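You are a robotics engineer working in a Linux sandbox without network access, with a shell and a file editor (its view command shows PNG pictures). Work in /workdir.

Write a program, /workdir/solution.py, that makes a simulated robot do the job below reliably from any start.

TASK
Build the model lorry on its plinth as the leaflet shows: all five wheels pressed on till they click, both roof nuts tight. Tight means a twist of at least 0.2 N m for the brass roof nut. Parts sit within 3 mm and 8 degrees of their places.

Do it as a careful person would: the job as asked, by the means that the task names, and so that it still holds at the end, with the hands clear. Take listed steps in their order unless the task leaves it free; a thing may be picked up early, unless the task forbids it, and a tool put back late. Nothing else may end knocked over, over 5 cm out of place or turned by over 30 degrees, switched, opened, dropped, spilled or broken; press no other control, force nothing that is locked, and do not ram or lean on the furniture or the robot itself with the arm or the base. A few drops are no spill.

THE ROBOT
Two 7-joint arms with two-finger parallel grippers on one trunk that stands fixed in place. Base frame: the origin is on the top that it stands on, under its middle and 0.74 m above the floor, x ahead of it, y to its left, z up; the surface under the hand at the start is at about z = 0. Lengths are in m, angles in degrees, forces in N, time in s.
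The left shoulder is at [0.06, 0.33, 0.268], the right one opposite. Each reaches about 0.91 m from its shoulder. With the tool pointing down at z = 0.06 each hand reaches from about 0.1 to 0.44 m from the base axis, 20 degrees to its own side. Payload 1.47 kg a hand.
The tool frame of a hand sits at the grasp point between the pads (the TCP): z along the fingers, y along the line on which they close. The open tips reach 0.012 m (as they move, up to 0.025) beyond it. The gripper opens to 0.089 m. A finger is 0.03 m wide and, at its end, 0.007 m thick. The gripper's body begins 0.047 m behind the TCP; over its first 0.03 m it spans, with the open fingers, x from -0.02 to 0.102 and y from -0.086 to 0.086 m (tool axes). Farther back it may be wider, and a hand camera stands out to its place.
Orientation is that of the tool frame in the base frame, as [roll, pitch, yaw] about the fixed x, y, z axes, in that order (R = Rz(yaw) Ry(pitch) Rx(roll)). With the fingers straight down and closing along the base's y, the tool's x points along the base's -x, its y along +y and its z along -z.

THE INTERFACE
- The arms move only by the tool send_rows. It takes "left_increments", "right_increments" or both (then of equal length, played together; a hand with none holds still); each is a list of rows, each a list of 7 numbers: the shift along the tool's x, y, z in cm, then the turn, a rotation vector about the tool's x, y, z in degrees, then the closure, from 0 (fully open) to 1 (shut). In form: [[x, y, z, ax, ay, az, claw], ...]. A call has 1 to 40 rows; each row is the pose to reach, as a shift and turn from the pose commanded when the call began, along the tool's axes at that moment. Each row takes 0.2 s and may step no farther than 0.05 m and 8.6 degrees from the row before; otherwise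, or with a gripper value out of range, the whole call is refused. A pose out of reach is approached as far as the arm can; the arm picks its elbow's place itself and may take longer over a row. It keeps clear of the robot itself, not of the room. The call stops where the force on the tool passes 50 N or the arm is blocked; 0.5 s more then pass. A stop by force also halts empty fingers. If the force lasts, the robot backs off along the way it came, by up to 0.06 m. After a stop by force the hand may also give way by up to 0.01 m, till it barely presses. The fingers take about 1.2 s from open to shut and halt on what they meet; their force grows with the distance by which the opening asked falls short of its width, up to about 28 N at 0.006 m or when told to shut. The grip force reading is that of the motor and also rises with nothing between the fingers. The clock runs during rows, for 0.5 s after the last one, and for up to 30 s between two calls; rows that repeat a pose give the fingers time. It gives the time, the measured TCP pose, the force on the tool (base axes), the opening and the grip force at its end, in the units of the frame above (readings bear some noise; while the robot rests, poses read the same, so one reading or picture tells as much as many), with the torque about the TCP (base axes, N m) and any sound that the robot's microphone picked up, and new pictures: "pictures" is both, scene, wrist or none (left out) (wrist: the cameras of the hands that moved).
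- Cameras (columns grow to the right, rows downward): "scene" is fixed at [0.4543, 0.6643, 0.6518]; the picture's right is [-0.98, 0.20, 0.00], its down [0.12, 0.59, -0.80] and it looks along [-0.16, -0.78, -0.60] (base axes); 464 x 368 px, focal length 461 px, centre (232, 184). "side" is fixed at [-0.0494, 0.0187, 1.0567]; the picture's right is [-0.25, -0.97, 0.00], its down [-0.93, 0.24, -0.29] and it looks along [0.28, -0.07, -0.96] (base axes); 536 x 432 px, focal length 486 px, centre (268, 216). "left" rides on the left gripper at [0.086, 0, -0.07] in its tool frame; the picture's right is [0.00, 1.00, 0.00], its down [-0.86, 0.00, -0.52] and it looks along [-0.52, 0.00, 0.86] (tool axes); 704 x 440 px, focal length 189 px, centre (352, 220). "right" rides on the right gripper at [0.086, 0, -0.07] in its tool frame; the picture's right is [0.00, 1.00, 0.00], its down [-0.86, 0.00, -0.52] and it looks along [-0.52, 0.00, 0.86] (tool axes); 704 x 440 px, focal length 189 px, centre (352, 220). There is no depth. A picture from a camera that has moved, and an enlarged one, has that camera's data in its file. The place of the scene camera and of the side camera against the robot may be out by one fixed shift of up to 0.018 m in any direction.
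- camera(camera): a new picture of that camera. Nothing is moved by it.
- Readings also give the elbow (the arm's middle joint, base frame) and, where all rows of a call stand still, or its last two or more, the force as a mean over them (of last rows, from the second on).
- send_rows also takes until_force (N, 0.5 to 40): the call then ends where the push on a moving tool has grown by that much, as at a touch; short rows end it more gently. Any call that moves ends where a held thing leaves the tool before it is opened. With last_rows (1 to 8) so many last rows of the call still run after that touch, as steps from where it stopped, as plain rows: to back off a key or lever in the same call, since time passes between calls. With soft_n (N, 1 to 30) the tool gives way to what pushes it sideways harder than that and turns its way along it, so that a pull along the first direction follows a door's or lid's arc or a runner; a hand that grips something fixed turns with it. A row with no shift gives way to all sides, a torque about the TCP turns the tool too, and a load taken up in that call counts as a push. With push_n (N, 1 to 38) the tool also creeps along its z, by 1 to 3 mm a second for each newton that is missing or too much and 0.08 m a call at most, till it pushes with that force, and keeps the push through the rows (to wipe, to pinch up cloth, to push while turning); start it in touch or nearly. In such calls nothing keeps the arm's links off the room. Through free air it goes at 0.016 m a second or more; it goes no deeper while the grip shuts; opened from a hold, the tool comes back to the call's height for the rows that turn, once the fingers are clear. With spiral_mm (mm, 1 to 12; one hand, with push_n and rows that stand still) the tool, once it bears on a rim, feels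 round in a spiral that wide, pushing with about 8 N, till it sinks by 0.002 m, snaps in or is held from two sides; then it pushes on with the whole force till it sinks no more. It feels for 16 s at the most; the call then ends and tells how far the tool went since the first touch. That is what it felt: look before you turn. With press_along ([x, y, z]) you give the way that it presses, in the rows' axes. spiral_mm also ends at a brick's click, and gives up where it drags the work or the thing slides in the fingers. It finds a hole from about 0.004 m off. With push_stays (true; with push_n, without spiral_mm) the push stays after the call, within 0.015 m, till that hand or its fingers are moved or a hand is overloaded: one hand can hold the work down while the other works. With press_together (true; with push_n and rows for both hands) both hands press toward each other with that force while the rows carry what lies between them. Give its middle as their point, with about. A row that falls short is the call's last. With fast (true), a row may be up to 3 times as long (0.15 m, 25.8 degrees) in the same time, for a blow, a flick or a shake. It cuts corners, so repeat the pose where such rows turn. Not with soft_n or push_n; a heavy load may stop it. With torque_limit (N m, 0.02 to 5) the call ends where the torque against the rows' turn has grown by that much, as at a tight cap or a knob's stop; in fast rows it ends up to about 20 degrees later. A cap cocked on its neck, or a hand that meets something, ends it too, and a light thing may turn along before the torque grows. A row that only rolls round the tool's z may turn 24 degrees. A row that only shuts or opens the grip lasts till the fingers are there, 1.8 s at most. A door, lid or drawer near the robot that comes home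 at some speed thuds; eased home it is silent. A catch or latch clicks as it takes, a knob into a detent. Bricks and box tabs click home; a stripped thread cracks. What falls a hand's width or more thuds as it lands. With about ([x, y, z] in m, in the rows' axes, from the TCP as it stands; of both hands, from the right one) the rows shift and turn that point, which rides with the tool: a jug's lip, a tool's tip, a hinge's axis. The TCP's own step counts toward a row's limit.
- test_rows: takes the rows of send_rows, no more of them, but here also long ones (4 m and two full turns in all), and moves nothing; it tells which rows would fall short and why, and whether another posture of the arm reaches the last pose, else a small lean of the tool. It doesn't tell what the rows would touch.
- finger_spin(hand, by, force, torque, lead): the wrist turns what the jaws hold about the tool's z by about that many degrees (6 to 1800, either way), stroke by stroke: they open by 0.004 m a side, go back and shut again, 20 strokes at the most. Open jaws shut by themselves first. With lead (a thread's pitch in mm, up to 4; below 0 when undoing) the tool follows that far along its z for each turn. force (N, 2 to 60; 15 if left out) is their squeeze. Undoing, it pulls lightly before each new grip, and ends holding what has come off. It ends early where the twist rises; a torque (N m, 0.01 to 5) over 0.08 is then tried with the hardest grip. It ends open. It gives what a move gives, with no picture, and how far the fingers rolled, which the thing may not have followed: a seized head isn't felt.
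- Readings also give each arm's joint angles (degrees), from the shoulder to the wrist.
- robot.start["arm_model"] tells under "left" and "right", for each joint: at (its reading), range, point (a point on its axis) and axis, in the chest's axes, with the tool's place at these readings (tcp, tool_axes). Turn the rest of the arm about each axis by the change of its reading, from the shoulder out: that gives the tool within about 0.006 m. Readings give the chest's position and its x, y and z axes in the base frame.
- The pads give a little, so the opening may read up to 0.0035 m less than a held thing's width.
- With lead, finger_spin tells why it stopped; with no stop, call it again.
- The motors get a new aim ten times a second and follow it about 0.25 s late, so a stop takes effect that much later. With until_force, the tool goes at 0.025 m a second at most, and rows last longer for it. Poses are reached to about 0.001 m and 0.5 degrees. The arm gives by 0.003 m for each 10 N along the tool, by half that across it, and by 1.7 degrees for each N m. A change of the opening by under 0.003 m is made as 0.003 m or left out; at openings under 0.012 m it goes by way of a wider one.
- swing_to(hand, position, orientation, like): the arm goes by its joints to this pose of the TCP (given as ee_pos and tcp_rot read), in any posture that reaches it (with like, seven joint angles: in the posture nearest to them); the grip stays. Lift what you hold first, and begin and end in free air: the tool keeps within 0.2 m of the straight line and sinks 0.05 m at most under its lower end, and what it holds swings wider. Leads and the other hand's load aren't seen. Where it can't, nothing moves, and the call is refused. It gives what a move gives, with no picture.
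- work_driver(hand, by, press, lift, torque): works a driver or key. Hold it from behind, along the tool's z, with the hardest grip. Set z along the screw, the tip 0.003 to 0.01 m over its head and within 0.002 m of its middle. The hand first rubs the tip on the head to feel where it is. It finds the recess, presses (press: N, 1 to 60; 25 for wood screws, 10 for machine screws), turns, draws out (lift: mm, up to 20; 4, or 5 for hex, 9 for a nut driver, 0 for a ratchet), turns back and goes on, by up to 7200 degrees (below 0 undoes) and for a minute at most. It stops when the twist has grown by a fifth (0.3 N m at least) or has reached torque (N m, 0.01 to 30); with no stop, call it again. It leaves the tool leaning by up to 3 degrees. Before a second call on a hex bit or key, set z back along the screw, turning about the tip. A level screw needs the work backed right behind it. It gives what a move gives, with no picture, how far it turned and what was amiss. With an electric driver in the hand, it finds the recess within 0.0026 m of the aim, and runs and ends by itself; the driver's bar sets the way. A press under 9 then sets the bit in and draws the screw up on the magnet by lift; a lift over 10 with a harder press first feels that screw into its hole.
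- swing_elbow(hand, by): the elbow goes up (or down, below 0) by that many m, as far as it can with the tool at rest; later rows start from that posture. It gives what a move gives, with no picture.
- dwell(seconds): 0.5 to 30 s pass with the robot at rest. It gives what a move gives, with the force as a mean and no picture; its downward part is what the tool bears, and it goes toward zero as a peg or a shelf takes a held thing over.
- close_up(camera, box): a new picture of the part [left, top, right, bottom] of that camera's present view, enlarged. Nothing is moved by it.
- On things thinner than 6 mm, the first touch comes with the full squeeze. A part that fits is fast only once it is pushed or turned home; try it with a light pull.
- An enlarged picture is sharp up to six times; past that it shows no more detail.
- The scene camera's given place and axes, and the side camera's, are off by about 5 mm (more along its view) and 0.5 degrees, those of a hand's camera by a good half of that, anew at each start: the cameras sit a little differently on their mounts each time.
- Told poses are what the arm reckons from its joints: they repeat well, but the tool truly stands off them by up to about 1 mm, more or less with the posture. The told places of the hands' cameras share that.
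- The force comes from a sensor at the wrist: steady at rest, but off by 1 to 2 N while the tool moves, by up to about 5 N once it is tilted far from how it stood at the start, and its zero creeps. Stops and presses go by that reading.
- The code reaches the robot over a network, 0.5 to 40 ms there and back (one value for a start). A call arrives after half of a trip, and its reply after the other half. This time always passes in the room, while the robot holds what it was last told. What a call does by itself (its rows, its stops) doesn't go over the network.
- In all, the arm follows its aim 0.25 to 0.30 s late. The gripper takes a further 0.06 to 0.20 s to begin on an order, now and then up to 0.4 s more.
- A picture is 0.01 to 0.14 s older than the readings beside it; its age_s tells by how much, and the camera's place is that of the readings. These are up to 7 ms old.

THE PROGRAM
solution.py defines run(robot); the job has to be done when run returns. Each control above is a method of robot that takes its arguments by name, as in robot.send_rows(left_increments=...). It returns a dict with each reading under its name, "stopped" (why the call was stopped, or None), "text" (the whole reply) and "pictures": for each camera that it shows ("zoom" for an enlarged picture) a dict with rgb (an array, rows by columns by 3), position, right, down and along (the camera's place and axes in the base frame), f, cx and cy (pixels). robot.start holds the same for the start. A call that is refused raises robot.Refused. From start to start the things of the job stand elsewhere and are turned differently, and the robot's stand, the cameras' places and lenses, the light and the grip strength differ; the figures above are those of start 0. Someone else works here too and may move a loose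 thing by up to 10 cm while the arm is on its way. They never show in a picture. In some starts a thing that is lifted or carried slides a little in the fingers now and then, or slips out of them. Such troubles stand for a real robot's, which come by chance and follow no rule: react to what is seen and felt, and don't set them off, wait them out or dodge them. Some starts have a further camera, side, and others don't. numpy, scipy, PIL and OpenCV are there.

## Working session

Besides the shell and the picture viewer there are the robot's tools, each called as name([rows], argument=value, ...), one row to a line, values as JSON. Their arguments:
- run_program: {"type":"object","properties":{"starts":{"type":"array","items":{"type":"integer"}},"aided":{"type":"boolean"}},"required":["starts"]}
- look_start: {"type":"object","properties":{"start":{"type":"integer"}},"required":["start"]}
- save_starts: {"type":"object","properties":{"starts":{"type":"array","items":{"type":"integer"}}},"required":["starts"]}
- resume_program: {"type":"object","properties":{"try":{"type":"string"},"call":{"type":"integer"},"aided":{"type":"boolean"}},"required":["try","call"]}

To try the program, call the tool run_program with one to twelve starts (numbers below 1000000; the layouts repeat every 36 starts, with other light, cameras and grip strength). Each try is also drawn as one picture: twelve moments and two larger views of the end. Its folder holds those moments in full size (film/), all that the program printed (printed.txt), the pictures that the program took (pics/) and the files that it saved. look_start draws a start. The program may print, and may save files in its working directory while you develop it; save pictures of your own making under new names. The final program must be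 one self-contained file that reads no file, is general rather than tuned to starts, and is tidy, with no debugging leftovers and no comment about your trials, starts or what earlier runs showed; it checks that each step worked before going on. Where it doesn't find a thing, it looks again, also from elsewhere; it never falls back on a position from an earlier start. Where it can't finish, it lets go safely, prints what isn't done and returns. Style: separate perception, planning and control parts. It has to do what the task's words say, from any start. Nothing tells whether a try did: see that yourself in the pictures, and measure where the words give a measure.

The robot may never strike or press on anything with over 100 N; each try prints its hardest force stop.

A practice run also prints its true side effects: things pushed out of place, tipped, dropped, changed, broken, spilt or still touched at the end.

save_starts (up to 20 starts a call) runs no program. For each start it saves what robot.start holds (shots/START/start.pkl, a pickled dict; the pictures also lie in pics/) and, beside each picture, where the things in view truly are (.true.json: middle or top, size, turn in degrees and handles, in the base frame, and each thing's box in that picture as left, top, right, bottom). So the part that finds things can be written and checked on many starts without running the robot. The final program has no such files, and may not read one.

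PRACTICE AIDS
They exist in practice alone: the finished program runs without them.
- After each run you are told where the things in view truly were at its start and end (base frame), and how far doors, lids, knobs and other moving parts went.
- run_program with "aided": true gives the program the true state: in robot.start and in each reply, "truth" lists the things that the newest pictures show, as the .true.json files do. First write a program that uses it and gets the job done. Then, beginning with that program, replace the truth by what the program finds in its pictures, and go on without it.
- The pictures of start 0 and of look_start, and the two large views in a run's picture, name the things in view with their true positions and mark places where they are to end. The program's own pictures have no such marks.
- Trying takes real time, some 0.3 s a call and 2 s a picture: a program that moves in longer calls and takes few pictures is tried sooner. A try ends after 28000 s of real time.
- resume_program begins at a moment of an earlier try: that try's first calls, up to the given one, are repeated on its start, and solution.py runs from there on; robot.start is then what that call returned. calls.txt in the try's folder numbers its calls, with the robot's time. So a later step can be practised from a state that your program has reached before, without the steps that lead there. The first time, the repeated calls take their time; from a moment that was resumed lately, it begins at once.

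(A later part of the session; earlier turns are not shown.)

```bash
cd /workdir; awk '/STEP .* sideboard/{p=1} p{print} /RESULT sideboard/{p=0}' runs/038_start172/log.txt | cut -c1-180 | head -50; echo; awk '/STEP .* roof/{p=1} p{print} /RESULT roof/{p=0}' runs/038_start164/log.txt | cut -c1-180 | head -70
```

```text
428 STEP 11 sideboard clock 598.5 real 1333
428   plan sideboard [ 274. -280.   24.] to load bed w 1.5 tip [0. 0. 4.] total 0.43 left lean 0 [-71  37   0  67   0  75  24] cost 0.20 ret 0.00 sweep 0
438     measure board rack s 0.73 m 0.000 c 0.88 [ 0.9  0.7 -0.1  0.   0.3 -0.1] 
438     measure sideboard s 0.75 m 0.000 c 0.97 [ 0.2 -0.3  0.2  0.1 -0.7  0.1] err [-0.7  0.2 -0.1]
441     grip 1.6 (1.5) 23.8
442   put left lean 0 [-55   4   0 116   0  61 -53] cost 0.03 ret 0.00 sweep 0
445 DROP sideboard [338. -65. 210.]
446    ! send_rows None thud
447 SETBACK dropped on purpose
454     measure sideboard s 0.18 m 0.012 c 0.91 [ 0.3  0.8  0.3 -0.6 -8.  -0.1] 
455     measure sideboard s 0.23 m 0.000 c 0.90 [ 0.2 -0.6  0.3 13.5 -1.4  0.8] 
456   identify 0.73 sideboard [ 333. -191.   10.] [0.2 1.  0.1] |
456 SETBACK no sideboard can be brought to its place
460     measure sideboard s 0.81 m 0.000 c 0.77 [-0.1 -0.1 -0.1 -0.   0.2 -0. ] err [-0.2 -0.1 -0.3]
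460   drag sideboard [ 341. -190.   11.] [-42. -15.   0.]
460   put right lean 0 [ 26 -29   0 147   0  62  86] cost 0.05 ret 0.00 sweep 0
468   pressing [-0.1 -1.1  2.5]
473   identify 0.45 sideboard [ 323. -195.    3.] [0. 1. 0.] |
474     measure sideboard s 0.17 m 0.203 c 0.55 [ 0.6 -0.9 -0.   0.  -0.  -1.6] err [10.5  2.8  0.6]
475   identify 0.63 sideboard [ 321. -182.    8.] [0.2 1.  0.1] |
475   drag sideboard [ 328. -181.    9.] [-34. -29.   0.]
475   put left lean 0 [-62  22   0  92   0  67 -62] cost 0.15 ret 0.00 sweep 0
480   forgot sideboard
480 SETBACK the sideboard has been moved
483   identify 0.47 sideboard [ 322. -198.    3.] [0. 1. 0.] |
484     measure sideboard s 0.47 m 0.170 c 0.60 [-1.7 -2.8  0.  -0.2 -0.  -0.7] err [-4.6 10.3 -0.5]
485   identify 0.52 sideboard [ 346. -191.   12.] [ 0.3 -1.  -0.1] |
485   drag sideboard [ 339. -193.   12.] [-42. -15.   0.]
485   put left lean 0 [-62  24   0  87   0  68 -82] cost 0.00 ret 0.00 sweep 0
493   pressing [0.  0.8 2.1]
500   identify 0.73 sideboard [ 309. -201.    3.] [0. 1. 0.] |
500   drag sideboard [ 316. -198.    3.] [-42. -15.   0.]
500   put left lean 0 [-64  23   0  89   0  68 -84] cost 0.15 ret 0.00 sweep 0
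515   identify 0.69 sideboard [ 309. -202.    3.] [0. 1. 0.] |
515   drag sideboard [ 316. -199.    3.] [ 42. -15.   0.]
515   put left lean 0 [-64  24   0  89   0  68 -84] cost 0.15 ret 0.00 sweep 0
530   identify 0.71 sideboard [ 309. -201.    3.] [0. 1. 0.] |
530   drag sideboard [ 316. -198.    3.] [-42. -15.   0.]
530   put left lean 0 [-64  24   0  89   0  68 -84] cost 0.15 ret 0.00 sweep 0
545   identify 0.7 sideboard [ 309. -201.    3.] [0. 1. 0.] |
545   drag sideboard [ 316. -198.    3.] [-42. -15.   0.]
545   put left lean 0 [-64  24   0  89   0  68 -84] cost 0.15 ret 0.00 sweep 0
558   identify 0.65 sideboard [ 307. -203.    3.] [0. 1. 0.] |
558   drag sideboard [ 314. -200.    3.] [ 42. -15.   0.]
558   put left lean 0 [-64  24   0  89   0  68 -84] cost 0.00 ret 0.00 sweep 0
571   identify 0.69 sideboard [ 309. -202.    3.] [0. 1. 0.] |
571   drag sideboard [ 316. -199.    3.] [ 42. -15.   0.]
571   put left lean 0 [-64  24   0  89   0  68 -84] cost 0.15 ret 0.00 sweep 0
586   identify 0.64 sideboard [ 310. -201.    3.] [0. 1. 0.] |
586   drag sideboard [ 317. -198.    3.] [-42. -15.   0.]

778 STEP 13 roof clock 1130.7 real 2684
778   plan roof [ 459. -285.    5.] to chassis w 56.0 tip [0. 0. 3.] total 0.82 right lean 0 [   6  -12    0  133    0   59 -161] cost 0.44 ret 0.00 sweep 0
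785     measure roof s 0.77 m 0.000 c 0.59 [-0.8 -0.8 -0.  -0.2  0.1  0. ] err [-0.7  0.2 -0. ]
788     grip 56.2 (56.0) 27.3
789   put right lean 0 [ 49 -44   0 156   0  68 -94] cost 0.25 ret 0.00 sweep 0
793 DROP roof [ 226. -136.  210.]
795 SETBACK dropped on purpose
799     measure roof s 0.05 m 1.000 c 0.03 [ 0.1 -0.4  0.1  0.2 -0.1 -0.5] 
800     measure roof s 0.27 m 0.235 c 0.11 [-1.1  2.1  3.7  6.5  0.5  0.6] 
801   identify 0.68 roof [ 153. -369.   10.] [ 0.  0. -1.] |
801 SETBACK no roof can be brought to its place
804     measure roof s 0.67 m 0.000 c 0.92 [-0.   3.1  0.  -0.   0.1  0.2] err [-1.6  1.7  0. ]
804   plan chassis [ 242. -114.   66.] to TABLE [ 262. -134.   56.] w 63.5 tip [  8.   0. -10.] total 0.32 right lean 0 [ 50 -36   0 152   0  64  -3] cost 0.16 ret 0.00 sweep 0
810     measure chassis s 0.65 m 0.005 c 0.64 [ 0.1 -0.2 -0.4 -0.1  0.   0. ] err [-0.9 -0.4 -1.1]
813     grip 63.7 (63.5) 27.4
820     measure chassis s 0.63 m 0.001 c 0.60 [-0.1  0.4 -0.4  0.1  0.  -0. ] err [-0.2 -0.1 -1.1]
820   released out -0.4 aside 0.2 turn 0.2
820 SETBACK no roof can be brought to its place
824     measure roof s 0.73 m 0.000 c 0.95 [-1.9 -2.6  0.  -0.1  0.6 -0.2] err [-3.5 -0.8  0. ]
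824   drag roof [ 152. -369.    5.] [ 42. -15.   0.]
824   put right lean 55 [-116  -70   86  129 -163  -89  -79] cost 2.28 ret 0.06 sweep 0
828    ? right hand would fall short: row 2, 3, 4, 5, 6, 7 (row 2: the arm would meet the robot's body; short by 0.009 m and 0.0 degrees; no clear posture reaches the last pose fro
828 SETBACK the right hand cannot get down there
828   drag roof [ 152. -369.    5.] [ 42. -15.   0.]
828   put right lean 55 [-17  19  23 129 163 -89  -3] cost 2.30 ret 0.06 sweep 0
834    ? right hand would fall short: row 5, 6, 7 (row 5: the arm would meet the robot's body; short by 0.012 m and 0.0 degrees; no clear posture reaches the last pose from here)
834 SETBACK the right hand cannot get down there
834 SETBACK no roof can be brought to its place
839     measure roof s 0.65 m 0.000 c 0.89 [ 2.8  2.2  0.   0.2 -0.1  0.1] err [-0.6  1.3  0. ]
839   drag roof [ 154. -367.    5.] [ 42. -15.   0.]
839   put left lean 55 [-64  45   0  70 -61  65 104] cost 1.50 ret 0.06 sweep 0
843    ? left hand would fall short: row 6, 7 (row 6: the arm would meet the robot's body; short by 0.007 m and 0.0 degrees; no clear posture reaches the last pose from here)
843 SETBACK the left hand cannot get down there
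843   drag roof [ 154. -367.    5.] [ 42. -15.   0.]
843   put left lean 55 [-59  58   0  48 -57  74  98] cost 2.06 ret 0.12 sweep 0
845    ? left hand would fall short: row 7, 8 (row 7: the arm would meet the robot's body; short by 0.003 m and 0.0 degrees; no clear posture reaches the last pose from here)
845 SETBACK the left hand cannot get down there
845   drag roof [ 154. -367.    5.] [ 42. -15.   0.]
845   put left lean 55 [-40  51 -40  73 -30  52  92] cost 1.47 ret 0.06 sweep 0
848    ? left hand would fall short: row 6, 7 (row 6: the arm would meet the robot's body; short by 0.006 m and 0.0 degrees; no clear posture reaches the last pose from here)
848 SETBACK the left hand cannot get down there
848   drag roof [ 154. -367.    5.] [ 42. -15.   0.]
848   put left lean 55 [-43  63 -40  51 -21  63  88] cost 2.19 ret 0.12 sweep 0
850    ? left hand would fall short: row 7, 8 (row 7: the arm would meet the robot's body; short by 0.003 m and 0.0 degrees; no clear posture reaches the last pose from here)
850 SETBACK the left hand cannot get down there
850 SETBACK no roof can be brought to its place
850 RESULT roof False
```

```bash
cd /workdir; awk '/STEP .* roof/{p=1} p{print} /RESULT roof/{p=0}' runs/038_start161/log.txt | cut -c1-180 | head -50; echo; awk '/STEP .* radiator/{p=1} p{print} /RESULT radiator/{p=0}' runs/038_start151/log.txt | cut -c1-180 | head -70
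```

```text
668 STEP 13 roof clock 1087.2 real 2641
668   plan roof [457. 120.   5.] to chassis w 76.2 tip [0. 0. 4.] total 0.55 right lean 0 [  49   26    0   85    0   69 -147] cost 0.08 ret 0.00 sweep 0
676     measure roof s 0.72 m 0.000 c 0.60 [-0.5  0.7 -0.1 -0.1 -0.3 -0.2] err [ 0.3  0.5 -0.1]
679     grip 76.0 (76.2) 27.1
680   put right lean 0 [ 40  -6   0 127   0  59 -45] cost 0.03 ret 0.00 sweep 0
683 DROP roof [389. -52. 210.]
685 SETBACK dropped on purpose
689   identify 0.59 sideboard [ 425. -304.    3.] [0. 1. 0.] |
690     measure roof s 0.01 m 1.000 c 0.03 [-0.3  0.1  0.1  0.1  0.3  0.1] 
691     measure roof s 0.13 m 0.307 c 0.45 [-0.2  0.6 -0.8  1.8 -0.8  0.3] 
692   identify 0.27 roof [628. 400.  31.] [ 0.7 -0.2  0.7] |
693   identify 0.21 roof [374.  -9. 118.] [ 1.  -0.2 -0.2] |
693   identify 0.23 roof [374.  -9. 118.] [ 1.  -0.2 -0.2] |
694   identify 0.21 roof [373. -10. 118.] [ 1.  -0.2 -0.2] |
694   identify 0.21 roof [374.  -9. 118.] [ 1.  -0.2 -0.2] |
697     measure roof s 0.15 m 0.154 c 0.61 [ 0.6 -0.6  0.8 -0.5 -3.6  0.9] 
703     measure roof s 0.01 m 1.000 c 0.03 [ 0.3  0.2  0.1  0.1  0.3 -0.2] 
704     measure roof s 0.29 m 0.039 c 0.29 [ 0.  -0.6 -0.8 -7.3 -3.8 -0.8] 
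711     measure roof s 0.01 m 1.000 c 0.03 [0.1 0.7 0.2 0.1 0.3 0.7] 
712     measure roof s 0.19 m 0.038 c 0.19 [-0.1 -0.1 -0.  -0.7  2.8  1.5] 
713   identify 0.29 roof [348. -40.  89.] [0.4 0.3 0.9] |
713   identify 0.32 roof [354. -40.  93.] [0.3 0.4 0.9] |
714   identify 0.23 roof [351. -40.  79.] [0.1 0.7 0.7] |
714   identify 0.21 roof [349. -30.  82.] [ 0.2  0.9 -0.2] |
715   identify 0.28 roof [347. -39.  88.] [0.4 0.3 0.9] |
715   identify 0.31 roof [347. -39.  88.] [0.4 0.3 0.9] |
719     measure roof s 0.01 m 1.000 c 0.04 [-0.4 -0.1  0.1  0.1  0.3 -0.2] 
720     measure roof s 0.28 m 0.115 c 0.06 [  0.6  -0.6  -0.2   1.  -11.3  -1.3] 
721   identify 0.41 roof [385. -28. 103.] [ 0.7  0.7 -0.2] |
721   identify 0.21 roof [316. -29.  48.] [ 0.8  0.6 -0.2] |
721   identify 0.21 roof [315. -30.  48.] [ 0.8  0.6 -0.2] |
722   identify 0.54 roof [390. -25. 110.] [ 0.1  1.  -0.2] |
722   plan roof [392. -29. 109.] to TABLE [225.   0.   0.] w 76.2 tip [ 0. 20. 16.] total 4.60 right lean 43 [ 20  -3   0 131  49  65  54] cost 1.88 ret 0.00 sweep 0
725   forgot roof
725 SETBACK the roof has been moved
730     measure roof s 0.36 m 0.000 c 0.53 [-1.5  0.6  0.   0.3  0.1 -0.2] 
731   identify 0.39 roof [386. -26. 103.] [ 0.7  0.7 -0.2] |
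731   identify 0.21 roof [333. -34.  75.] [ 0.4 -0.8 -0.4] |
732   identify 0.22 roof [316. -30.  48.] [ 0.7  0.6 -0.3] |
732   identify 0.38 roof [386. -26. 103.] [ 0.7  0.7 -0.2] |
733   identify 0.4 roof [392. -27. 109.] [ 0.7  0.7 -0.2] |
733   identify 0.21 roof [327. -32.  64.] [ 0.4 -0.8 -0.4] |
738     measure roof s 0.43 m 0.000 c 0.37 [ 0.9  0.2 -0.   0.1  0.2  0.2] 
740   identify 0.26 roof [304. -64.  43.] [ 0.5 -0.9 -0.1] |
745     measure roof s 0.23 m 0.000 c 0.65 [ 0.7 -0.4  0.   0.  -0.   0. ] 
746   identify 0.21 roof [344. -48.  82.] [0.7 0.7 0.2] |
747   identify 0.21 roof [342. -49.  75.] [0.7 0.7 0.2] |
747   identify 0.21 roof [342. -50.  75.] [0.7 0.7 0.2] |
756     measure roof s 0.32 m 0.013 c 0.48 [-2.9  0.3  0.1 -0.4  0.4  0.6] 
758   identify 0.49 roof [292.  -2.   9.] [-0.2 -0.   1. ] |

178 STEP 5 radiator clock 222.1 real 493
178   plan radiator [ 310. -190.   21.] to chassis w 44.0 tip [2. 0. 4.] total 0.40 right lean 0 [ 30 -36   0 152   0  64 -77] cost 0.19 ret 0.00 sweep 0
187     measure radiator s 0.68 m 0.000 c 0.69 [-1.3  0.3  0.3 -0.   0.  -0.3] err [-0.3 -0.2  0.2]
190     grip 44.1 (44.0) 27.8
191   put right lean 0 [ -30  -26    0  145    0   61 -107] cost 0.01 ret 0.00 sweep 0
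194 DROP radiator [ 368. -330.  211.]
195    ! send_rows None thud
196 SETBACK dropped on purpose
199     measure radiator s 0.03 m 1.000 c 0.01 [ 0.2  0.4 -0.3  0.  -0.  -0.2] 
200     measure radiator s 0.08 m 0.757 c 0.01 [-0.7 -1.1  0.7 -2.5  1.4 -0.9] 
205     measure radiator s 0.03 m 1.000 c 0.01 [-0.3  0.1 -0.3  0.  -0.  -0.8] 
206     measure radiator s 0.07 m 0.745 c 0.01 [ 1.  -0.3 -0.1  0.3 -2.   0.1] 
213     measure radiator s 0.04 m 1.000 c 0.01 [-0.3  0.3 -0.3  0.  -0.  -0.4] 
219     measure radiator s 0.04 m 1.000 c 0.01 [-0.   0.5 -0.3  0.  -0.   0.4] 
220   identify 0.43 radiator [414. 486.  16.] [ 0.8 -0.5  0.1] |
220   identify 0.49 radiator [415. 533.  16.] [ 0.8 -0.5  0.1] |
220   drag radiator [395. 530.  18.] [-34.  29.   0.]
220   put left lean 20 [  38  -21    0  145  -23   47 -108] cost 0.74 ret 0.00 sweep 0
224   forgot radiator
224 SETBACK the radiator has been moved
232     measure radiator s 0.08 m 0.828 c 0.22 [ 0.4  1.  -0.  -0.   0.   0.2] 
233   identify 0.4 radiator [401. 507.  29.] [ 0.3  1.  -0.2] |
233   identify 0.3 radiator [401. 463.  28.] [ 0.3  0.9 -0.2] |
233   identify 0.41 radiator [401. 507.  29.] [ 0.3  0.9 -0.2] |
233   identify 0.41 radiator [401. 419.  29.] [ 0.4  0.9 -0.2] |
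234   identify 0.33 radiator [401. 463.  28.] [ 0.3  0.9 -0.2] |
234   identify 0.33 radiator [401. 464.  28.] [ 0.3  0.9 -0.2] |
234   identify 0.43 radiator [402. 418.  28.] [ 0.4  0.9 -0.1] |
237   identify 0.35 radiator [376. 424.  40.] [ 0.4 -0.  -0.9] |
238   identify 0.39 radiator [400. 508.  30.] [ 0.3  0.9 -0.2] |
238   identify 0.27 radiator [401. 462.  29.] [ 0.3  0.9 -0.2] |
238   identify 0.4 radiator [401. 507.  29.] [ 0.3  0.9 -0.2] |
238   identify 0.28 radiator [401. 462.  30.] [ 0.3  0.9 -0.2] |
238   identify 0.42 radiator [402. 418.  28.] [ 0.4  0.9 -0.1] |
239   identify 0.23 radiator [400. 462.  27.] [ 0.3  0.9 -0.1] |
239   identify 0.25 radiator [401. 462.  28.] [ 0.3  0.9 -0.1] |
239   identify 0.4 radiator [402. 418.  28.] [ 0.4  0.9 -0.1] |
240   identify 0.35 radiator [402. 464.  28.] [ 0.3  0.9 -0.2] |
240   identify 0.37 radiator [402. 464.  28.] [ 0.3  0.9 -0.2] |
240   identify 0.39 radiator [402. 418.  28.] [ 0.4  0.9 -0.2] |
241   identify 0.39 radiator [402. 418.  28.] [ 0.4  0.9 -0.1] |
252     measure radiator s 0.09 m 0.845 c 0.21 [ 0.7 -1.9  0.  -0.  -0.  -3. ] 
253   identify 0.42 radiator [365. 550.  23.] [ 0.  1. -0.] |
253   identify 0.31 radiator [400. 459.  22.] [0.3 0.9 0.3] |
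253   identify 0.44 radiator [365. 550.  23.] [ 0.  1. -0.] |
253   identify 0.39 radiator [405. 504.  22.] [0.2 1.  0.1] |
253   identify 0.35 radiator [400. 459.  22.] [0.3 0.9 0.3] |
254   identify 0.4 radiator [405. 550.  22.] [-0.   1.   0.1] |
254   identify 0.27 radiator [403. 459.  22.] [0.3 0.9 0.2] |
254   identify 0.42 radiator [405. 550.  22.] [-0.   1.   0.1] |
254   identify 0.41 radiator [405. 504.  22.] [0.2 1.  0.1] |
254   identify 0.29 radiator [402. 459.  22.] [0.3 0.9 0.3] |
254   identify 0.43 radiator [405. 414.  23.] [0.3 0.9 0. ] |
255   identify 0.37 radiator [405. 550.  22.] [-0.   1.   0.1] |
255   identify 0.37 radiator [365. 505.  24.] [-0.1  1.  -0. ] |
255   identify 0.41 radiator [405. 550.  22.] [-0.   1.   0.1] |
255   identify 0.41 radiator [404. 504.  23.] [0.2 1.  0.1] |
255   identify 0.32 radiator [403. 459.  22.] [0.3 0.9 0.2] |
256   identify 0.3 radiator [405. 460.  22.] [0.3 0.9 0.1] |
256   identify 0.37 radiator [404. 504.  23.] [0.2 1.  0.1] |
256   identify 0.28 radiator [403. 459.  22.] [0.3 0.9 0.2] |
256   identify 0.39 radiator [405. 414.  23.] [0.3 0.9 0. ] |
257   identify 0.37 radiator [365. 505.  24.] [-0.1  1.  -0. ] |
257   identify 0.33 radiator [405. 459.  22.] [0.3 0.9 0.1] |
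257   identify 0.37 radiator [365. 415.  26.] [ 0.4 -0.9 -0.1] |
257   identify 0.38 radiator [365. 505.  27.] [-0.2  1.  -0.1] |
257   identify 0.28 radiator [403. 459.  22.] [0.3 0.9 0.2] |
257   identify 0.39 radiator [368. 415.  26.] [ 0.4 -0.9 -0.1] |
258   identify 0.38 radiator [405. 504.  23.] [ 0.2  1.  -0. ] |
258   identify 0.32 radiator [405. 460.  22.] [0.3 0.9 0.1] |
```

```bash
cd /workdir; cat exp/show.py exp/rum.py lab.py; cat src/c2_search.py
```

```text
"""show.py run call.. : the pictures of those calls with the state that held AFTER measuring (next view's state) or before (-b)"""
from lab import *
import dev_tools as D
args=[a for a in sys.argv[1:] if not a.startswith('-')]; run=args[0]; calls=[int(a) for a in args[1:]]
V=views(run,lambda d:not calls or d['call'] in calls); ims=[]
for v in V:
    if calls and v.d['call'] not in calls: continue
    im=(255*(bgr(v)/255.)**.75).astype(np.uint8)
    if '-n' not in sys.argv:
        palms=[Thing(Kind('hand',Shape(),'dark')) for _ in range(2)]; b=D.bench(v.d['state'],palms)
        for t in b.placed:
            b._stage(v,t); overlay(im,v,t.kind.shape,t.pose)
    if '-m' in sys.argv: im[~v.filled]//=3
    cv2.putText(im,str(v.d['call']),(3,14),0,.5,(0,255,255)); ims.append(im)
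tile(ims,2 if len(ims)>1 else 1)
"""rum.py run kind first last [x y z]: replay the rummaging on the close views of a run"""
from lab import *
import solution as S, dev_tools as D
run,name,a,b=sys.argv[1],sys.argv[2],int(sys.argv[3]),int(sys.argv[4]); ims=[]
def tr(tag,*x):
    if tag=='identify':
        for t,f in x[0].items(): print('    %.2f'%f.support,(carry(f.pose,t.kind.shape.middle)/MM).round(),f.pose[2,:3].round(2),end='')
S.trace=tr
for v in views(run,lambda d:a<=d['call']<=b):
    B=D.bench(v.d['state'],[Thing(Kind('hand',Shape(),'dark')) for _ in range(2)])
    parts=[t for t in B.lost if t.kind.name.startswith(name)]
    if not parts: continue
    p=parts[0]; p.last_seen=np.eye(4); t0=time.time(); print(v.d['call'],'f%.0f'%v.focal,end=' ')
    if v.focal<200: print('signs',[ (v.on_level(v.project(f.mean(0)),.01)[:2]/MM).round().tolist() for f in B.signs(v,p.kind)],end='')
    else:
        B.rummage(v,p)
        if p.mounting is not None: ims.append(overlay(bgr(v),v,p.kind.shape,p.pose))
    print(' %.1fs'%(time.time()-t0))
if ims: tile(ims[:6],2)
"""offline helpers on top of the built solution"""
import sys,glob,json,pickle,time,re,os,importlib
sys.path.insert(0,'/workdir')
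import numpy as np, cv2
from solution import *
from off import tile, truth
np.set_printoptions(precision=4,suppress=True,linewidth=170)
def load(f,opening=FULL_OPENING):
    j=json.load(open(f[:-3]+'json')); im=cv2.imread(f)[...,::-1].copy()
    cam=pose(j['position'],straighten(np.transpose([j['right'],j['down'],j['along']])))
    v=View(im,cam,j['f'],(j['cx']-.5,j['cy']-.5),(draw_hand(opening),cam@inverse(CAMERA))); v.name=f.split('/')[-1][:-4]; return v
def files(run,pat='*'):
    return sorted([f for f in glob.glob(f'/workdir/runs/{run}/pics/{pat}.png') if not re.search('scene|side',f.split('/')[-1])],key=lambda f:int(f.split('/')[-1].split('_')[0]))
def bgr(v): return v.rgb[...,::-1].copy()
def overlay(im,v,shape,T,col=(0,255,255)):
    for p in v.edges(shape,T)[1]: im[int(round(p[1])),int(round(p[0]))]=col
    return im
def start(i): return pickle.load(open(f'/workdir/shots/{i%36}/start.pkl','rb'))
def records(run):
    fh=open(glob.glob(f'/workdir/runs/{run}/**/views.pkl',recursive=True)[0],'rb'); L=[]
    while fh.peek(1):
        x=pickle.load(fh); L+=x if isinstance(x,list) else [x]
    return L
def views(run,want=lambda d:True):
    """generator; the pictures are matched by their sums"""
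    cache=f'/tmp/sums_{run}.pkl'
    if not os.path.exists(cache): pickle.dump({int(cv2.imread(f)[::7,::7].sum()):f for f in files(run)},open(cache,'wb'))
    ims=pickle.load(open(cache,'rb'))
    for d in records(run):
        if d['sum'] not in ims or not want(d): continue
        f=ims[d['sum']]; v=View(cv2.imread(f)[...,::-1].copy(),d['tool']@d['mount'],d['f'],d['centre'],(draw_hand(d['opening']),d['tool'])); v.name=f.split('/')[-1][:-4]; v.d=d; yield v


ON_TABLE = np.array([5 * MM, 5 * MM, 0.5 * MM, 0.1 * DEG, 0.1 * DEG, 8 * DEG])
ON_THINGS = np.array([4 * MM, 4 * MM, 2 * MM, 10 * DEG, 10 * DEG, 10 * DEG])


def find_patches(view, solid):
    """The whole patches that some pixels of a view make up, less thin cords."""
    scale = view.pixel_size(view.on_level(view.size / 2, 0))
    brush = cv2.getStructuringElement(cv2.MORPH_ELLIPSE, (1 + 2 * int(np.clip(3.2 * MM / scale, 2, 12)),) * 2)
    holes, _ = ndimage.label(~solid)
    solid = solid | (np.bincount(holes.ravel()) * scale**2 < (9 * MM) ** 2)[holes]
    labels, count = ndimage.label(cv2.morphologyEx(solid.astype(np.uint8), cv2.MORPH_OPEN, brush))
    cut = np.r_[labels[0], labels[-1], labels[:, 0], labels[:, -1]]
    patches = [ndimage.binary_fill_holes(labels == label) for label in range(1, count + 1) if label not in cut]
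    return [patch for patch in patches if patch.sum() * view.pixel_size(view.on_level(centroid(patch), 0)) ** 2 > (11 * MM) ** 2]


def centroid(mask):
    moments = cv2.moments(mask.astype(np.uint8))
    return np.array([moments["m10"], moments["m01"]]) / max(moments["m00"], 1)


def overlap(first, second):
    return np.count_nonzero(first & second) / max(np.count_nonzero(first | second), 1)


class Ground:
    """The table with some things on it, as the heights on which a part that an eye sees may have come to lie."""

    CELL = 4 * MM

    def __init__(self, points, eye):
        self.eye = eye
        self.corner = points[:, :2].min(0, initial=1) - 3 * self.CELL
        cells = np.rint((points[:, :2] - self.corner) / self.CELL).astype(int)
        heights = np.zeros(cells.max(0, initial=0) + 4)
        np.maximum.at(heights, tuple(cells.T), points[:, 2])
        self.heights = ndimage.grey_erosion(ndimage.grey_closing(heights, 2), 3)

    def lodge(self, shape, where):
        """A pose slid along the line of sight, up from the table, till nothing of the shape is in the ground."""
        points = carry(where, shape.surface[::1 + len(shape.surface) // 150])
        sight = self.eye - carry(where, shape.middle)
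        slides = (np.arange(70)[:, None] * 1.5 * MM - carry(where, shape.corners)[:, 2].min()) * sight / sight[2]
        x, y, z = np.moveaxis(points + slides[:, None], -1, 0)
        under = ndimage.map_coordinates(self.heights, (np.array([x, y]) - self.corner[:, None, None]) / self.CELL, order=0)
        return shifted(where, slides[(z > under - MM).all(1).argmax()])


def match_outline(view, patch, hidden, shape, rest, yaws, ground=None, shrink=3):
    """The places and turns at which a shape, resting in a given way, covers a patch best, each with how well."""
    small, seen = patch[::shrink, ::shrink], ~hidden[::shrink, ::shrink]
    middle, aim = carry(rest, shape.middle), centroid(patch)
    poses, scores = [], []
    for yaw in np.linspace(0, 2 * np.pi, yaws, endpoint=False):
        where = pose(view.on_level(aim, middle[2]), turn(Z, yaw)) @ pose(-middle) @ rest
        where = ground.lodge(shape, where) if ground else where
        drawn, level = view.silhouette(shape, where, shrink) & seen, carry(where, shape.middle)[2]
        if not (ground or 0.3 < drawn.sum() / max(small.sum(), 1) < 3):
            return []
        poses.append(shifted(where, (1.4 if ground else 1) * np.subtract(*view.on_level([aim, centroid(drawn) * shrink], level))))
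        scores.append(overlap(view.silhouette(shape, poses[-1], shrink) & seen, small))
    scores = np.array(scores)
    peaks = (scores >= ndimage.maximum_filter1d(scores, max(yaws // 8, 3), mode="wrap")) & (scores > 0.55)
    return [Fit(poses[index], scores[index]) for index in np.argsort(-scores) if peaks[index]][:4]


def recognise(view, patch, hidden, shape, rests):
    """The pose on the table at which a shape explains a patch best, scored by its edges and by its silhouette."""
    def judge(guess, enough):
        fit = track(view, shape, guess, ON_TABLE, reach=max(4 * MM, 0.06 * shape.radius), enough=enough)
        fit.pose = slid(guess, fit.pose)
        drawn = view.silhouette(shape, fit.pose)
        shown = drawn.any() and np.mean(hidden[drawn]) < 0.25
        return Fit(fit.pose, shown * fit.support * overlap(drawn & ~hidden, patch) ** 2)

    yaws = int(np.clip(shape.radius / MM, 24, 90))
    fits = [judge(guess.pose, 0) for rest in rests for guess in match_outline(view, patch, hidden, shape, rest, yaws)]
    fits += [judge(fit.pose, 0.7) for fit in fits if fit.support > 0.25 and shape.radius > 0.06]
    return max(fits, key=lambda fit: fit.support, default=Fit(np.eye(4), 0.0))


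def recognise_askew(view, patch, hidden, kind, ground):
    """The same for a part in any attitude, lying on or against other things."""
    def judge(guess, enough):
        fit = track(view, kind.shape, ground.lodge(kind.shape, guess), ON_THINGS, reach=4 * MM, enough=enough)
        where = ground.lodge(kind.shape, fit.pose)
        cover = overlap(view.silhouette(kind.shape, where) & ~hidden, patch)
        sound = view.missing(kind.shape, where) < 0.06 and view.likeness(kind, where) > 0.3
        return Fit(where, sound * fit.support * min(fit.count / 80, 1) * min(cover / 0.8, 1))

    def best(fits, count):
        return sorted(fits, key=lambda fit: -fit.support)[:count]

    guesses = [guess for rest in kind.attitudes for guess in match_outline(view, patch, hidden, kind.shape, rest, 20, ground)]
    fits = best([judge(guess.pose, 0) for guess in best(guesses, 40)], 4)
    return best([Fit(np.eye(4), 0.0), *fits, *(judge(fit.pose, 0.75) for fit in fits if fit.support > 0.25)], 1)[0]
```

```bash
cd /workdir; cat src/c1_edges.py
```

```text
# ======================================================================================
# Perception
# ======================================================================================

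EDGE_BIAS = 0.25 * MM

# The table top as a camera usually shows it: the logarithms of green over red and over blue, and of green.
TABLE_TINT = np.array([0.21, 0.17])
TABLE_LIGHT = 4.7
HUES = {"teal": 50 * DEG, "purple": 160 * DEG, "red": -134 * DEG, "yellow": -70 * DEG}


class View:
    """A picture with the pose of its camera (x right, y down, z along), the hand in it and what blocks it."""

    def __init__(self, rgb, camera, focal, centre, hand):
        self.rgb = rgb
        self.camera = camera
        self.focal = focal
        self.centre = np.asarray(centre, float)
        self.hand = hand
        self.blockers = []
        self.size = np.array(rgb.shape[1::-1])
        self.tone = np.log(rgb.astype(np.float32) + 25)

    def project(self, points):
        local = carry(inverse(self.camera), points)
        depth = np.maximum(local[..., 2:], 1e-3)
        return self.centre + self.focal * local[..., :2] / depth

    def inside(self, pixels, border=0):
        return ((pixels >= border) & (pixels <= self.size - 1 - border)).all(-1)

    def rays(self, pixels):
        flat = (np.asarray(pixels, float) - self.centre) / self.focal
        return np.concatenate([flat, np.ones(flat.shape[:-1] + (1,))], -1) @ self.camera[:3, :3].T

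    def on_level(self, pixels, height):
        rays = self.rays(pixels)
        return self.camera[:3, 3] + rays * (height - self.camera[2, 3]) / np.minimum(rays[..., 2:], -1e-6)

    def pixel_size(self, point):
        return carry(inverse(self.camera), point)[2] / self.focal

    @cached_property
    def fingers(self):
        """Which pixels the hand itself may take up."""
        return self.covered([self.hand], 3 * MM)

    @cached_property
    def against_table(self):
        """How each pixel differs from the green table top in hue, in richness and in light."""
        tone = np.log(cv2.GaussianBlur(self.rgb.astype(np.float32), (0, 0), 1.0) + 4)
        light = tone[..., 1]
        tint = light[..., None] - tone[..., ::2]
        samples, levels = tint[::3, ::3].reshape(-1, 2), light[::3, ::3].ravel()
        greenish = (samples.sum(1) > 0.24) & (levels > 3.4) & ~self.fingers[::3, ::3].ravel()
        green, level = TABLE_TINT, TABLE_LIGHT
        for width in (0.1, 0.07, 0.05, 0.04, 0.04):
            weights = np.r_[greenish * np.exp(-0.5 * ((samples - green) ** 2).sum(1) / width**2), 20]
            green = np.average(np.vstack([samples, TABLE_TINT]), 0, weights)
            level = np.average(np.r_[levels, TABLE_LIGHT], 0, weights)
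        tint = tint - green
        return tint @ unit(TABLE_TINT[::-1] * [1, -1]), tint @ unit(TABLE_TINT), light - level

    @cached_property
    def bare(self):
        """Which pixels show the bare table top."""
        hue, richness, light = self.against_table
        stray = np.hypot(hue / 0.075, richness / np.where(richness > 0, 0.16, 0.11))
        return ndimage.binary_opening((stray < 1) & (light > -1.2) & (light < 0.55), np.ones((3, 3)))

    @cached_property
    def filled(self):
        """Which pixels show anything but the table top, small holes in things included."""
        return ndimage.binary_fill_holes(~self.bare)

    @cached_property
    def _colours(self):
        hue, richness, light = self.against_table
        richness = richness + np.linalg.norm(TABLE_TINT)
        angle, strength = np.arctan2(hue, richness), np.hypot(hue, richness)
        masks = {name: (strength > 0.15) & (np.abs(wrap(angle - middle)) < 33 * DEG) for name, middle in HUES.items()}
        masks["dark"] = (strength < 0.17 - 0.3 * np.minimum(light + 0.7, 0)) & (light < 0.3)
        masks["pale"] = (strength < 0.3) & (richness < 0.2) & (light > 0.1)
        return masks

    def showing(self, kind):
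        """Which pixels show one of a kind's colours."""
        return np.any([self._colours[name] for name in kind.colours.split()], 0)

    @cached_property
    def open_table(self):
        """The wide, even stretches of bare table top: no look-alike with an edge round it counts."""
        hue, _, light = self.against_table
        even = (np.abs(hue) < 0.05) & (ndimage.gaussian_gradient_magnitude(light, 0.8) < 0.035)
        labels, _ = ndimage.label(ndimage.binary_opening(self.bare & even, np.ones((3, 3))))
        return ndimage.binary_dilation((labels > 0) & (np.bincount(labels.ravel())[labels] > 2500)) & self.bare

    def silhouette(self, shape, where, shrink=1):
        """The pixels that a shape covers, in a picture made smaller by a whole factor."""
        canvas = np.zeros((self.size[::-1] + shrink - 1) // shrink, np.uint8)
        pixels = np.clip(self.project(carry(where, shape.corners)) / shrink, -4000, 4000)
        for hull in np.split(np.rint(pixels * 16).astype(np.int32), np.cumsum([len(h) for h in shape.hulls])[:-1]):
            cv2.fillConvexPoly(canvas, cv2.convexHull(hull), 1, shift=4)
        return canvas.astype(bool)

    def covered(self, drawn, margin):
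        """The pixels that some shapes cover or come near to."""
        mask = np.zeros(self.size[::-1], np.uint8)
        for shape, where in drawn:
            width = 1 + 2 * int(np.ceil(margin / max(self.pixel_size(where[:3, 3]), 0.15 * MM)))
            mask |= cv2.dilate(self.silhouette(shape, where).astype(np.uint8), np.ones((width, width), np.uint8))
        return mask > 0

    def core(self, shape, where, margin):
        """The pixels well within a shape's silhouette."""
        width = 1 + 2 * int(np.ceil(margin / max(self.pixel_size(where[:3, 3]), 0.15 * MM)))
        return cv2.erode(self.silhouette(shape, where).astype(np.uint8), np.ones((width, width), np.uint8)) > 0

    def missing(self, shape, where):
        """The share of a shape's silhouette in which the bare table top shows instead."""
        core = self.core(shape, where, 1.5 * MM)
        return np.count_nonzero(core & ~self.filled & ~self.fingers) / max(np.count_nonzero(core), 1)

    def blocked(self, points):
        hidden = np.zeros(len(points), bool)
        for shape, where, skin in self.blockers:
            back = inverse(where)
            hidden |= shape.hides(carry(back, points), carry(back, self.camera[:3, 3]), skin)
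        return hidden

    def likeness(self, kind, where):
        """The share of a thing's visible surface that shows its colours; a half if none of it is visible."""
        points = kind.shape.surface[::1 + len(kind.shape.surface) // 700]
        points = carry(where, points[~kind.shape.hides(points, carry(inverse(where), self.camera[:3, 3]))])
        pixels = self.project(points[~self.blocked(points)])
        columns, rows = np.rint(pixels[self.inside(pixels)]).astype(int).T
        return (np.count_nonzero(self.showing(kind)[rows, columns]) + 3) / (len(rows) + 6)

    def edges(self, shape, where):
        """The visible edge points of a shape (own frame), their pixels and their normals in the picture."""
        eye = carry(inverse(where), self.camera[:3, 3])
        points, tangents = shape.outline(eye)
        steep = np.abs((unit(eye - points) * tangents).sum(1)) > 0.97
        keep = self.inside(self.project(carry(where, points)), 3) & ~steep
        points, tangents = points[keep], tangents[keep]
        keep = ~shape.hides(points, eye) & ~self.blocked(carry(where, points))
        points, tangents = points[keep], tangents[keep]
        pixels = self.project(carry(where, points))
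        along = unit(self.project(carry(where, points + 0.1 * MM * tangents)) - pixels)
        return points, pixels, along[:, ::-1] * [1, -1]

    def contrast(self, pixels, normals, reach):
        """The steps in colour met along each normal within reach pixels: offsets and strengths (0 to 1)."""
        offsets = np.arange(-reach - 4, reach + 5)
        along = normals[:, ::-1] * [-1, 1]
        profile = 0
        for slide in (-1.5, 0, 1.5):
            spots = (pixels + slide * along)[:, None] + offsets[:, None] * normals[:, None]
            profile = profile + cv2.remap(self.tone, spots.astype(np.float32), None, cv2.INTER_LINEAR,
                                          borderMode=cv2.BORDER_REPLICATE) / 3
        slope = np.linalg.norm(ndimage.gaussian_filter1d(profile, 0.9, axis=1, order=1), axis=2)[:, 3:-3]
        before, middle, after = slope[:, :-2], slope[:, 1:-1], slope[:, 2:]
        peak = (middle >= before) & (middle > after)
        nudge = 0.5 * (before - after) / np.minimum(before - 2 * middle + after, -1e-9)
        return offsets[4:-4] + np.where(peak, nudge, 0), np.where(peak, middle**2 / (middle**2 + 0.04**2), 0)


@dataclass
class Fit:
    """A fitted pose, the share of the shape's edges that the picture bears out, and how many edge points it shows."""
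    pose: np.ndarray
    support: float
    count: int = 1


def fit_edges(view, shape, guess, spread, reach, axes=np.eye(3), start=None):
    """Fit a shape's pose to the edges in a view.

    spread tells how far the pose may be off the guess, as shifts along the axes and turns about them;
    reach is how far edges are sought from the start, which is the guess unless another is given.
    """
    whiten = np.kron(np.eye(2), axes.T @ guess[:3, :3]) / np.maximum(spread, 1e-6)[:, None]
    prior = whiten.T @ whiten
    where = guess if start is None else start
    for narrowing in (1.0, 0.4, 0.0):
        points, pixels, normals = view.edges(shape, where)
        if len(points) < 12:
            return Fit(guess, 0.0)
        width = np.clip(narrowing * reach / view.pixel_size(carry(where, points.mean(0))), 2.5, 80)
        offsets, strengths = view.contrast(pixels, normals, int(width) + 1)
        moved = [view.project(carry(where @ from_twist(step), points)) for step in 1e-5 * np.eye(6)]
        slopes = ((np.array(moved) - pixels) * normals).sum(2).T / 1e-5
        so_far, step, index = to_twist(inverse(guess) @ where), np.zeros(6), np.arange(len(slopes))
        for sigma in np.maximum(width * np.geomspace(0.6, 0.25, 8), 0.8):
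            votes = strengths * np.exp(-0.5 * ((offsets - (slopes @ step)[:, None]) / sigma) ** 2)
            best = votes.argmax(1)
            pull = slopes.T * votes[index, best] / (2 * sigma) ** 2
            step = np.linalg.solve(pull @ slopes + prior, pull @ offsets[index, best] - prior @ so_far)
        where = where @ from_twist(step)
    return Fit(where, float(votes.max(1).mean()), len(points))


def track(view, shape, guess, spread, axes=np.eye(3), reach=3 * MM, enough=0.7):
    """The best fit near a guess; unless the first one is good enough, others are begun where the guess is in doubt."""
    best = fit_edges(view, shape, guess, spread, reach, axes)
    doubts = spread * np.repeat([1, shape.radius], 3) / reach
    for count, index, sign in itertools.product((1, 2), np.argsort(-doubts), (-1, 1)):
        if best.support < enough and doubts[index] > 0.8 * count:
            twist = np.eye(6)[index] * sign * count * 1.3 * spread / doubts
            start = guess @ from_twist(np.kron(np.eye(2), guess[:3, :3].T @ axes) @ twist)
            best = max(best, fit_edges(view, shape, guess, spread, reach, axes, start), key=lambda fit: fit.support)
    again = fit_edges(view, shape, guess, spread, MM, axes, best.pose)
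    return again if again.support > 0.9 * best.support else best


def follow(view, shape, guess, spread):
    """The fit right at a guess, unless one farther off is borne out clearly better; few edges prove little."""
    near = fit_edges(view, shape, guess, spread, 1.2 * MM)
    if near.support > 0.66:
        return near
    far = track(view, shape, guess, spread, enough=0.62)
    return far if far.support > near.support + 0.02 + min(30 / far.count, 0.2) else near


def settle_depth(view, shape, guess, fitted, spread):
    """Slide a fitted pose along the line of sight, where one picture tells little, to agree with the guess."""
    middle = carry(fitted, shape.middle)
    sight = middle - view.camera[:3, 3]
    doubt = np.linalg.norm(sight) * EDGE_BIAS / shape.radius
    along, off = unit(sight) / spread[:3], (middle - carry(guess, shape.middle)) / spread[:3]
    return shifted(fitted, -unit(sight) * (along @ off) / (along @ along + doubt**-2))


def find_mount(view, tool, opening):
    """How the camera truly sits on the hand, from where it sees the fingers."""
    spread = np.array([4 * MM, 4 * MM, 4 * MM, 0.2 * DEG, 0.2 * DEG, 0.2 * DEG])
    view.blockers = []
    fit = track(view, draw_finger_edges(opening), tool, spread, tool[:3, :3], 3.5 * MM, enough=0.9)
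    return Fit(inverse(fit.pose) @ view.camera, fit.support)
```

```bash
cd /workdir; OMP_NUM_THREADS=1 timeout 300 python -m exp.show 038_start151 198 200 205 206 -n; cp v/m.png v/m1.png; grep -n "identify\|SETBACK\|RESULT" runs/038_start151/log.txt | awk -F: '$1>95' | grep -v "\[[34][0-9][0-9]\. [45][0-9][0-9]\." | head -40
```

```text
165:279 SETBACK the radiator is not where it was
187:305 SETBACK the radiator is not where it was
199:322 SETBACK the radiator has been moved
211:339 SETBACK the radiator is not where it was
246:383 SETBACK the radiator has been moved
328:449 SETBACK no radiator can be brought to its place
335:469 SETBACK the radiator has been moved
399:510   identify 0.41 radiator [458.  51.  22.] [0. 1. 0.] |
400:511   identify 0.41 radiator [457.  53.  22.] [0. 1. 0.] |
407:525   identify 0.63 radiator [462.  64.  22.] [-0.1  0.9  0.3] |
412:538 SETBACK the radiator has been moved
436:574 SETBACK the radiator is not where it was
515:656   identify 0.32 radiator [ 196. -163.   45.] [0.8 0.6 0.2] |
516:656   identify 0.35 radiator [ 248. -201.   48.] [0.2 0.6 0.8] |
524:718   identify 0.26 radiator [403. 390.  24.] [ 0.8 -0.6 -0.2] |
525:718   identify 0.31 radiator [403. 389.  24.] [ 0.8 -0.6 -0.2] |
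539:741 SETBACK the radiator has been moved
576:779 SETBACK the radiator is not where it was
584:798 SETBACK the radiator is not where it was
585:798 RESULT radiator False
592:815 SETBACK dropped on purpose
596:829   identify 0.83 steering wheel [406.  57.   5.] [-0.  0.  1.] |
600:837 SETBACK the right hand did not arrive: stopped in row 2 (right hand): the force on the tool changed by as much as was asked; the commanded pose now lies on the row's line, as far along as the tool got
604:846 SETBACK the right hand did not arrive: stopped in row 2 (right hand): the force on the tool changed by as much as was asked; the commanded pose now lies on the row's line, as far along as the tool got
608:855 SETBACK the right hand did not arrive: stopped in row 2 (right hand): the force on the tool changed by as much as was asked; the commanded pose now lies on the row's line, as far along as the tool got
612:864 SETBACK the right hand did not arrive: stopped in row 2 (right hand): the force on the tool changed by as much as was asked; the commanded pose now lies on the row's line, as far along as the tool got
616:873 SETBACK the right hand did not arrive: stopped in row 2 (right hand): the force on the tool changed by as much as was asked; the commanded pose now lies on the row's line, as far along as the tool got
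645:933 RESULT steering wheel True
```

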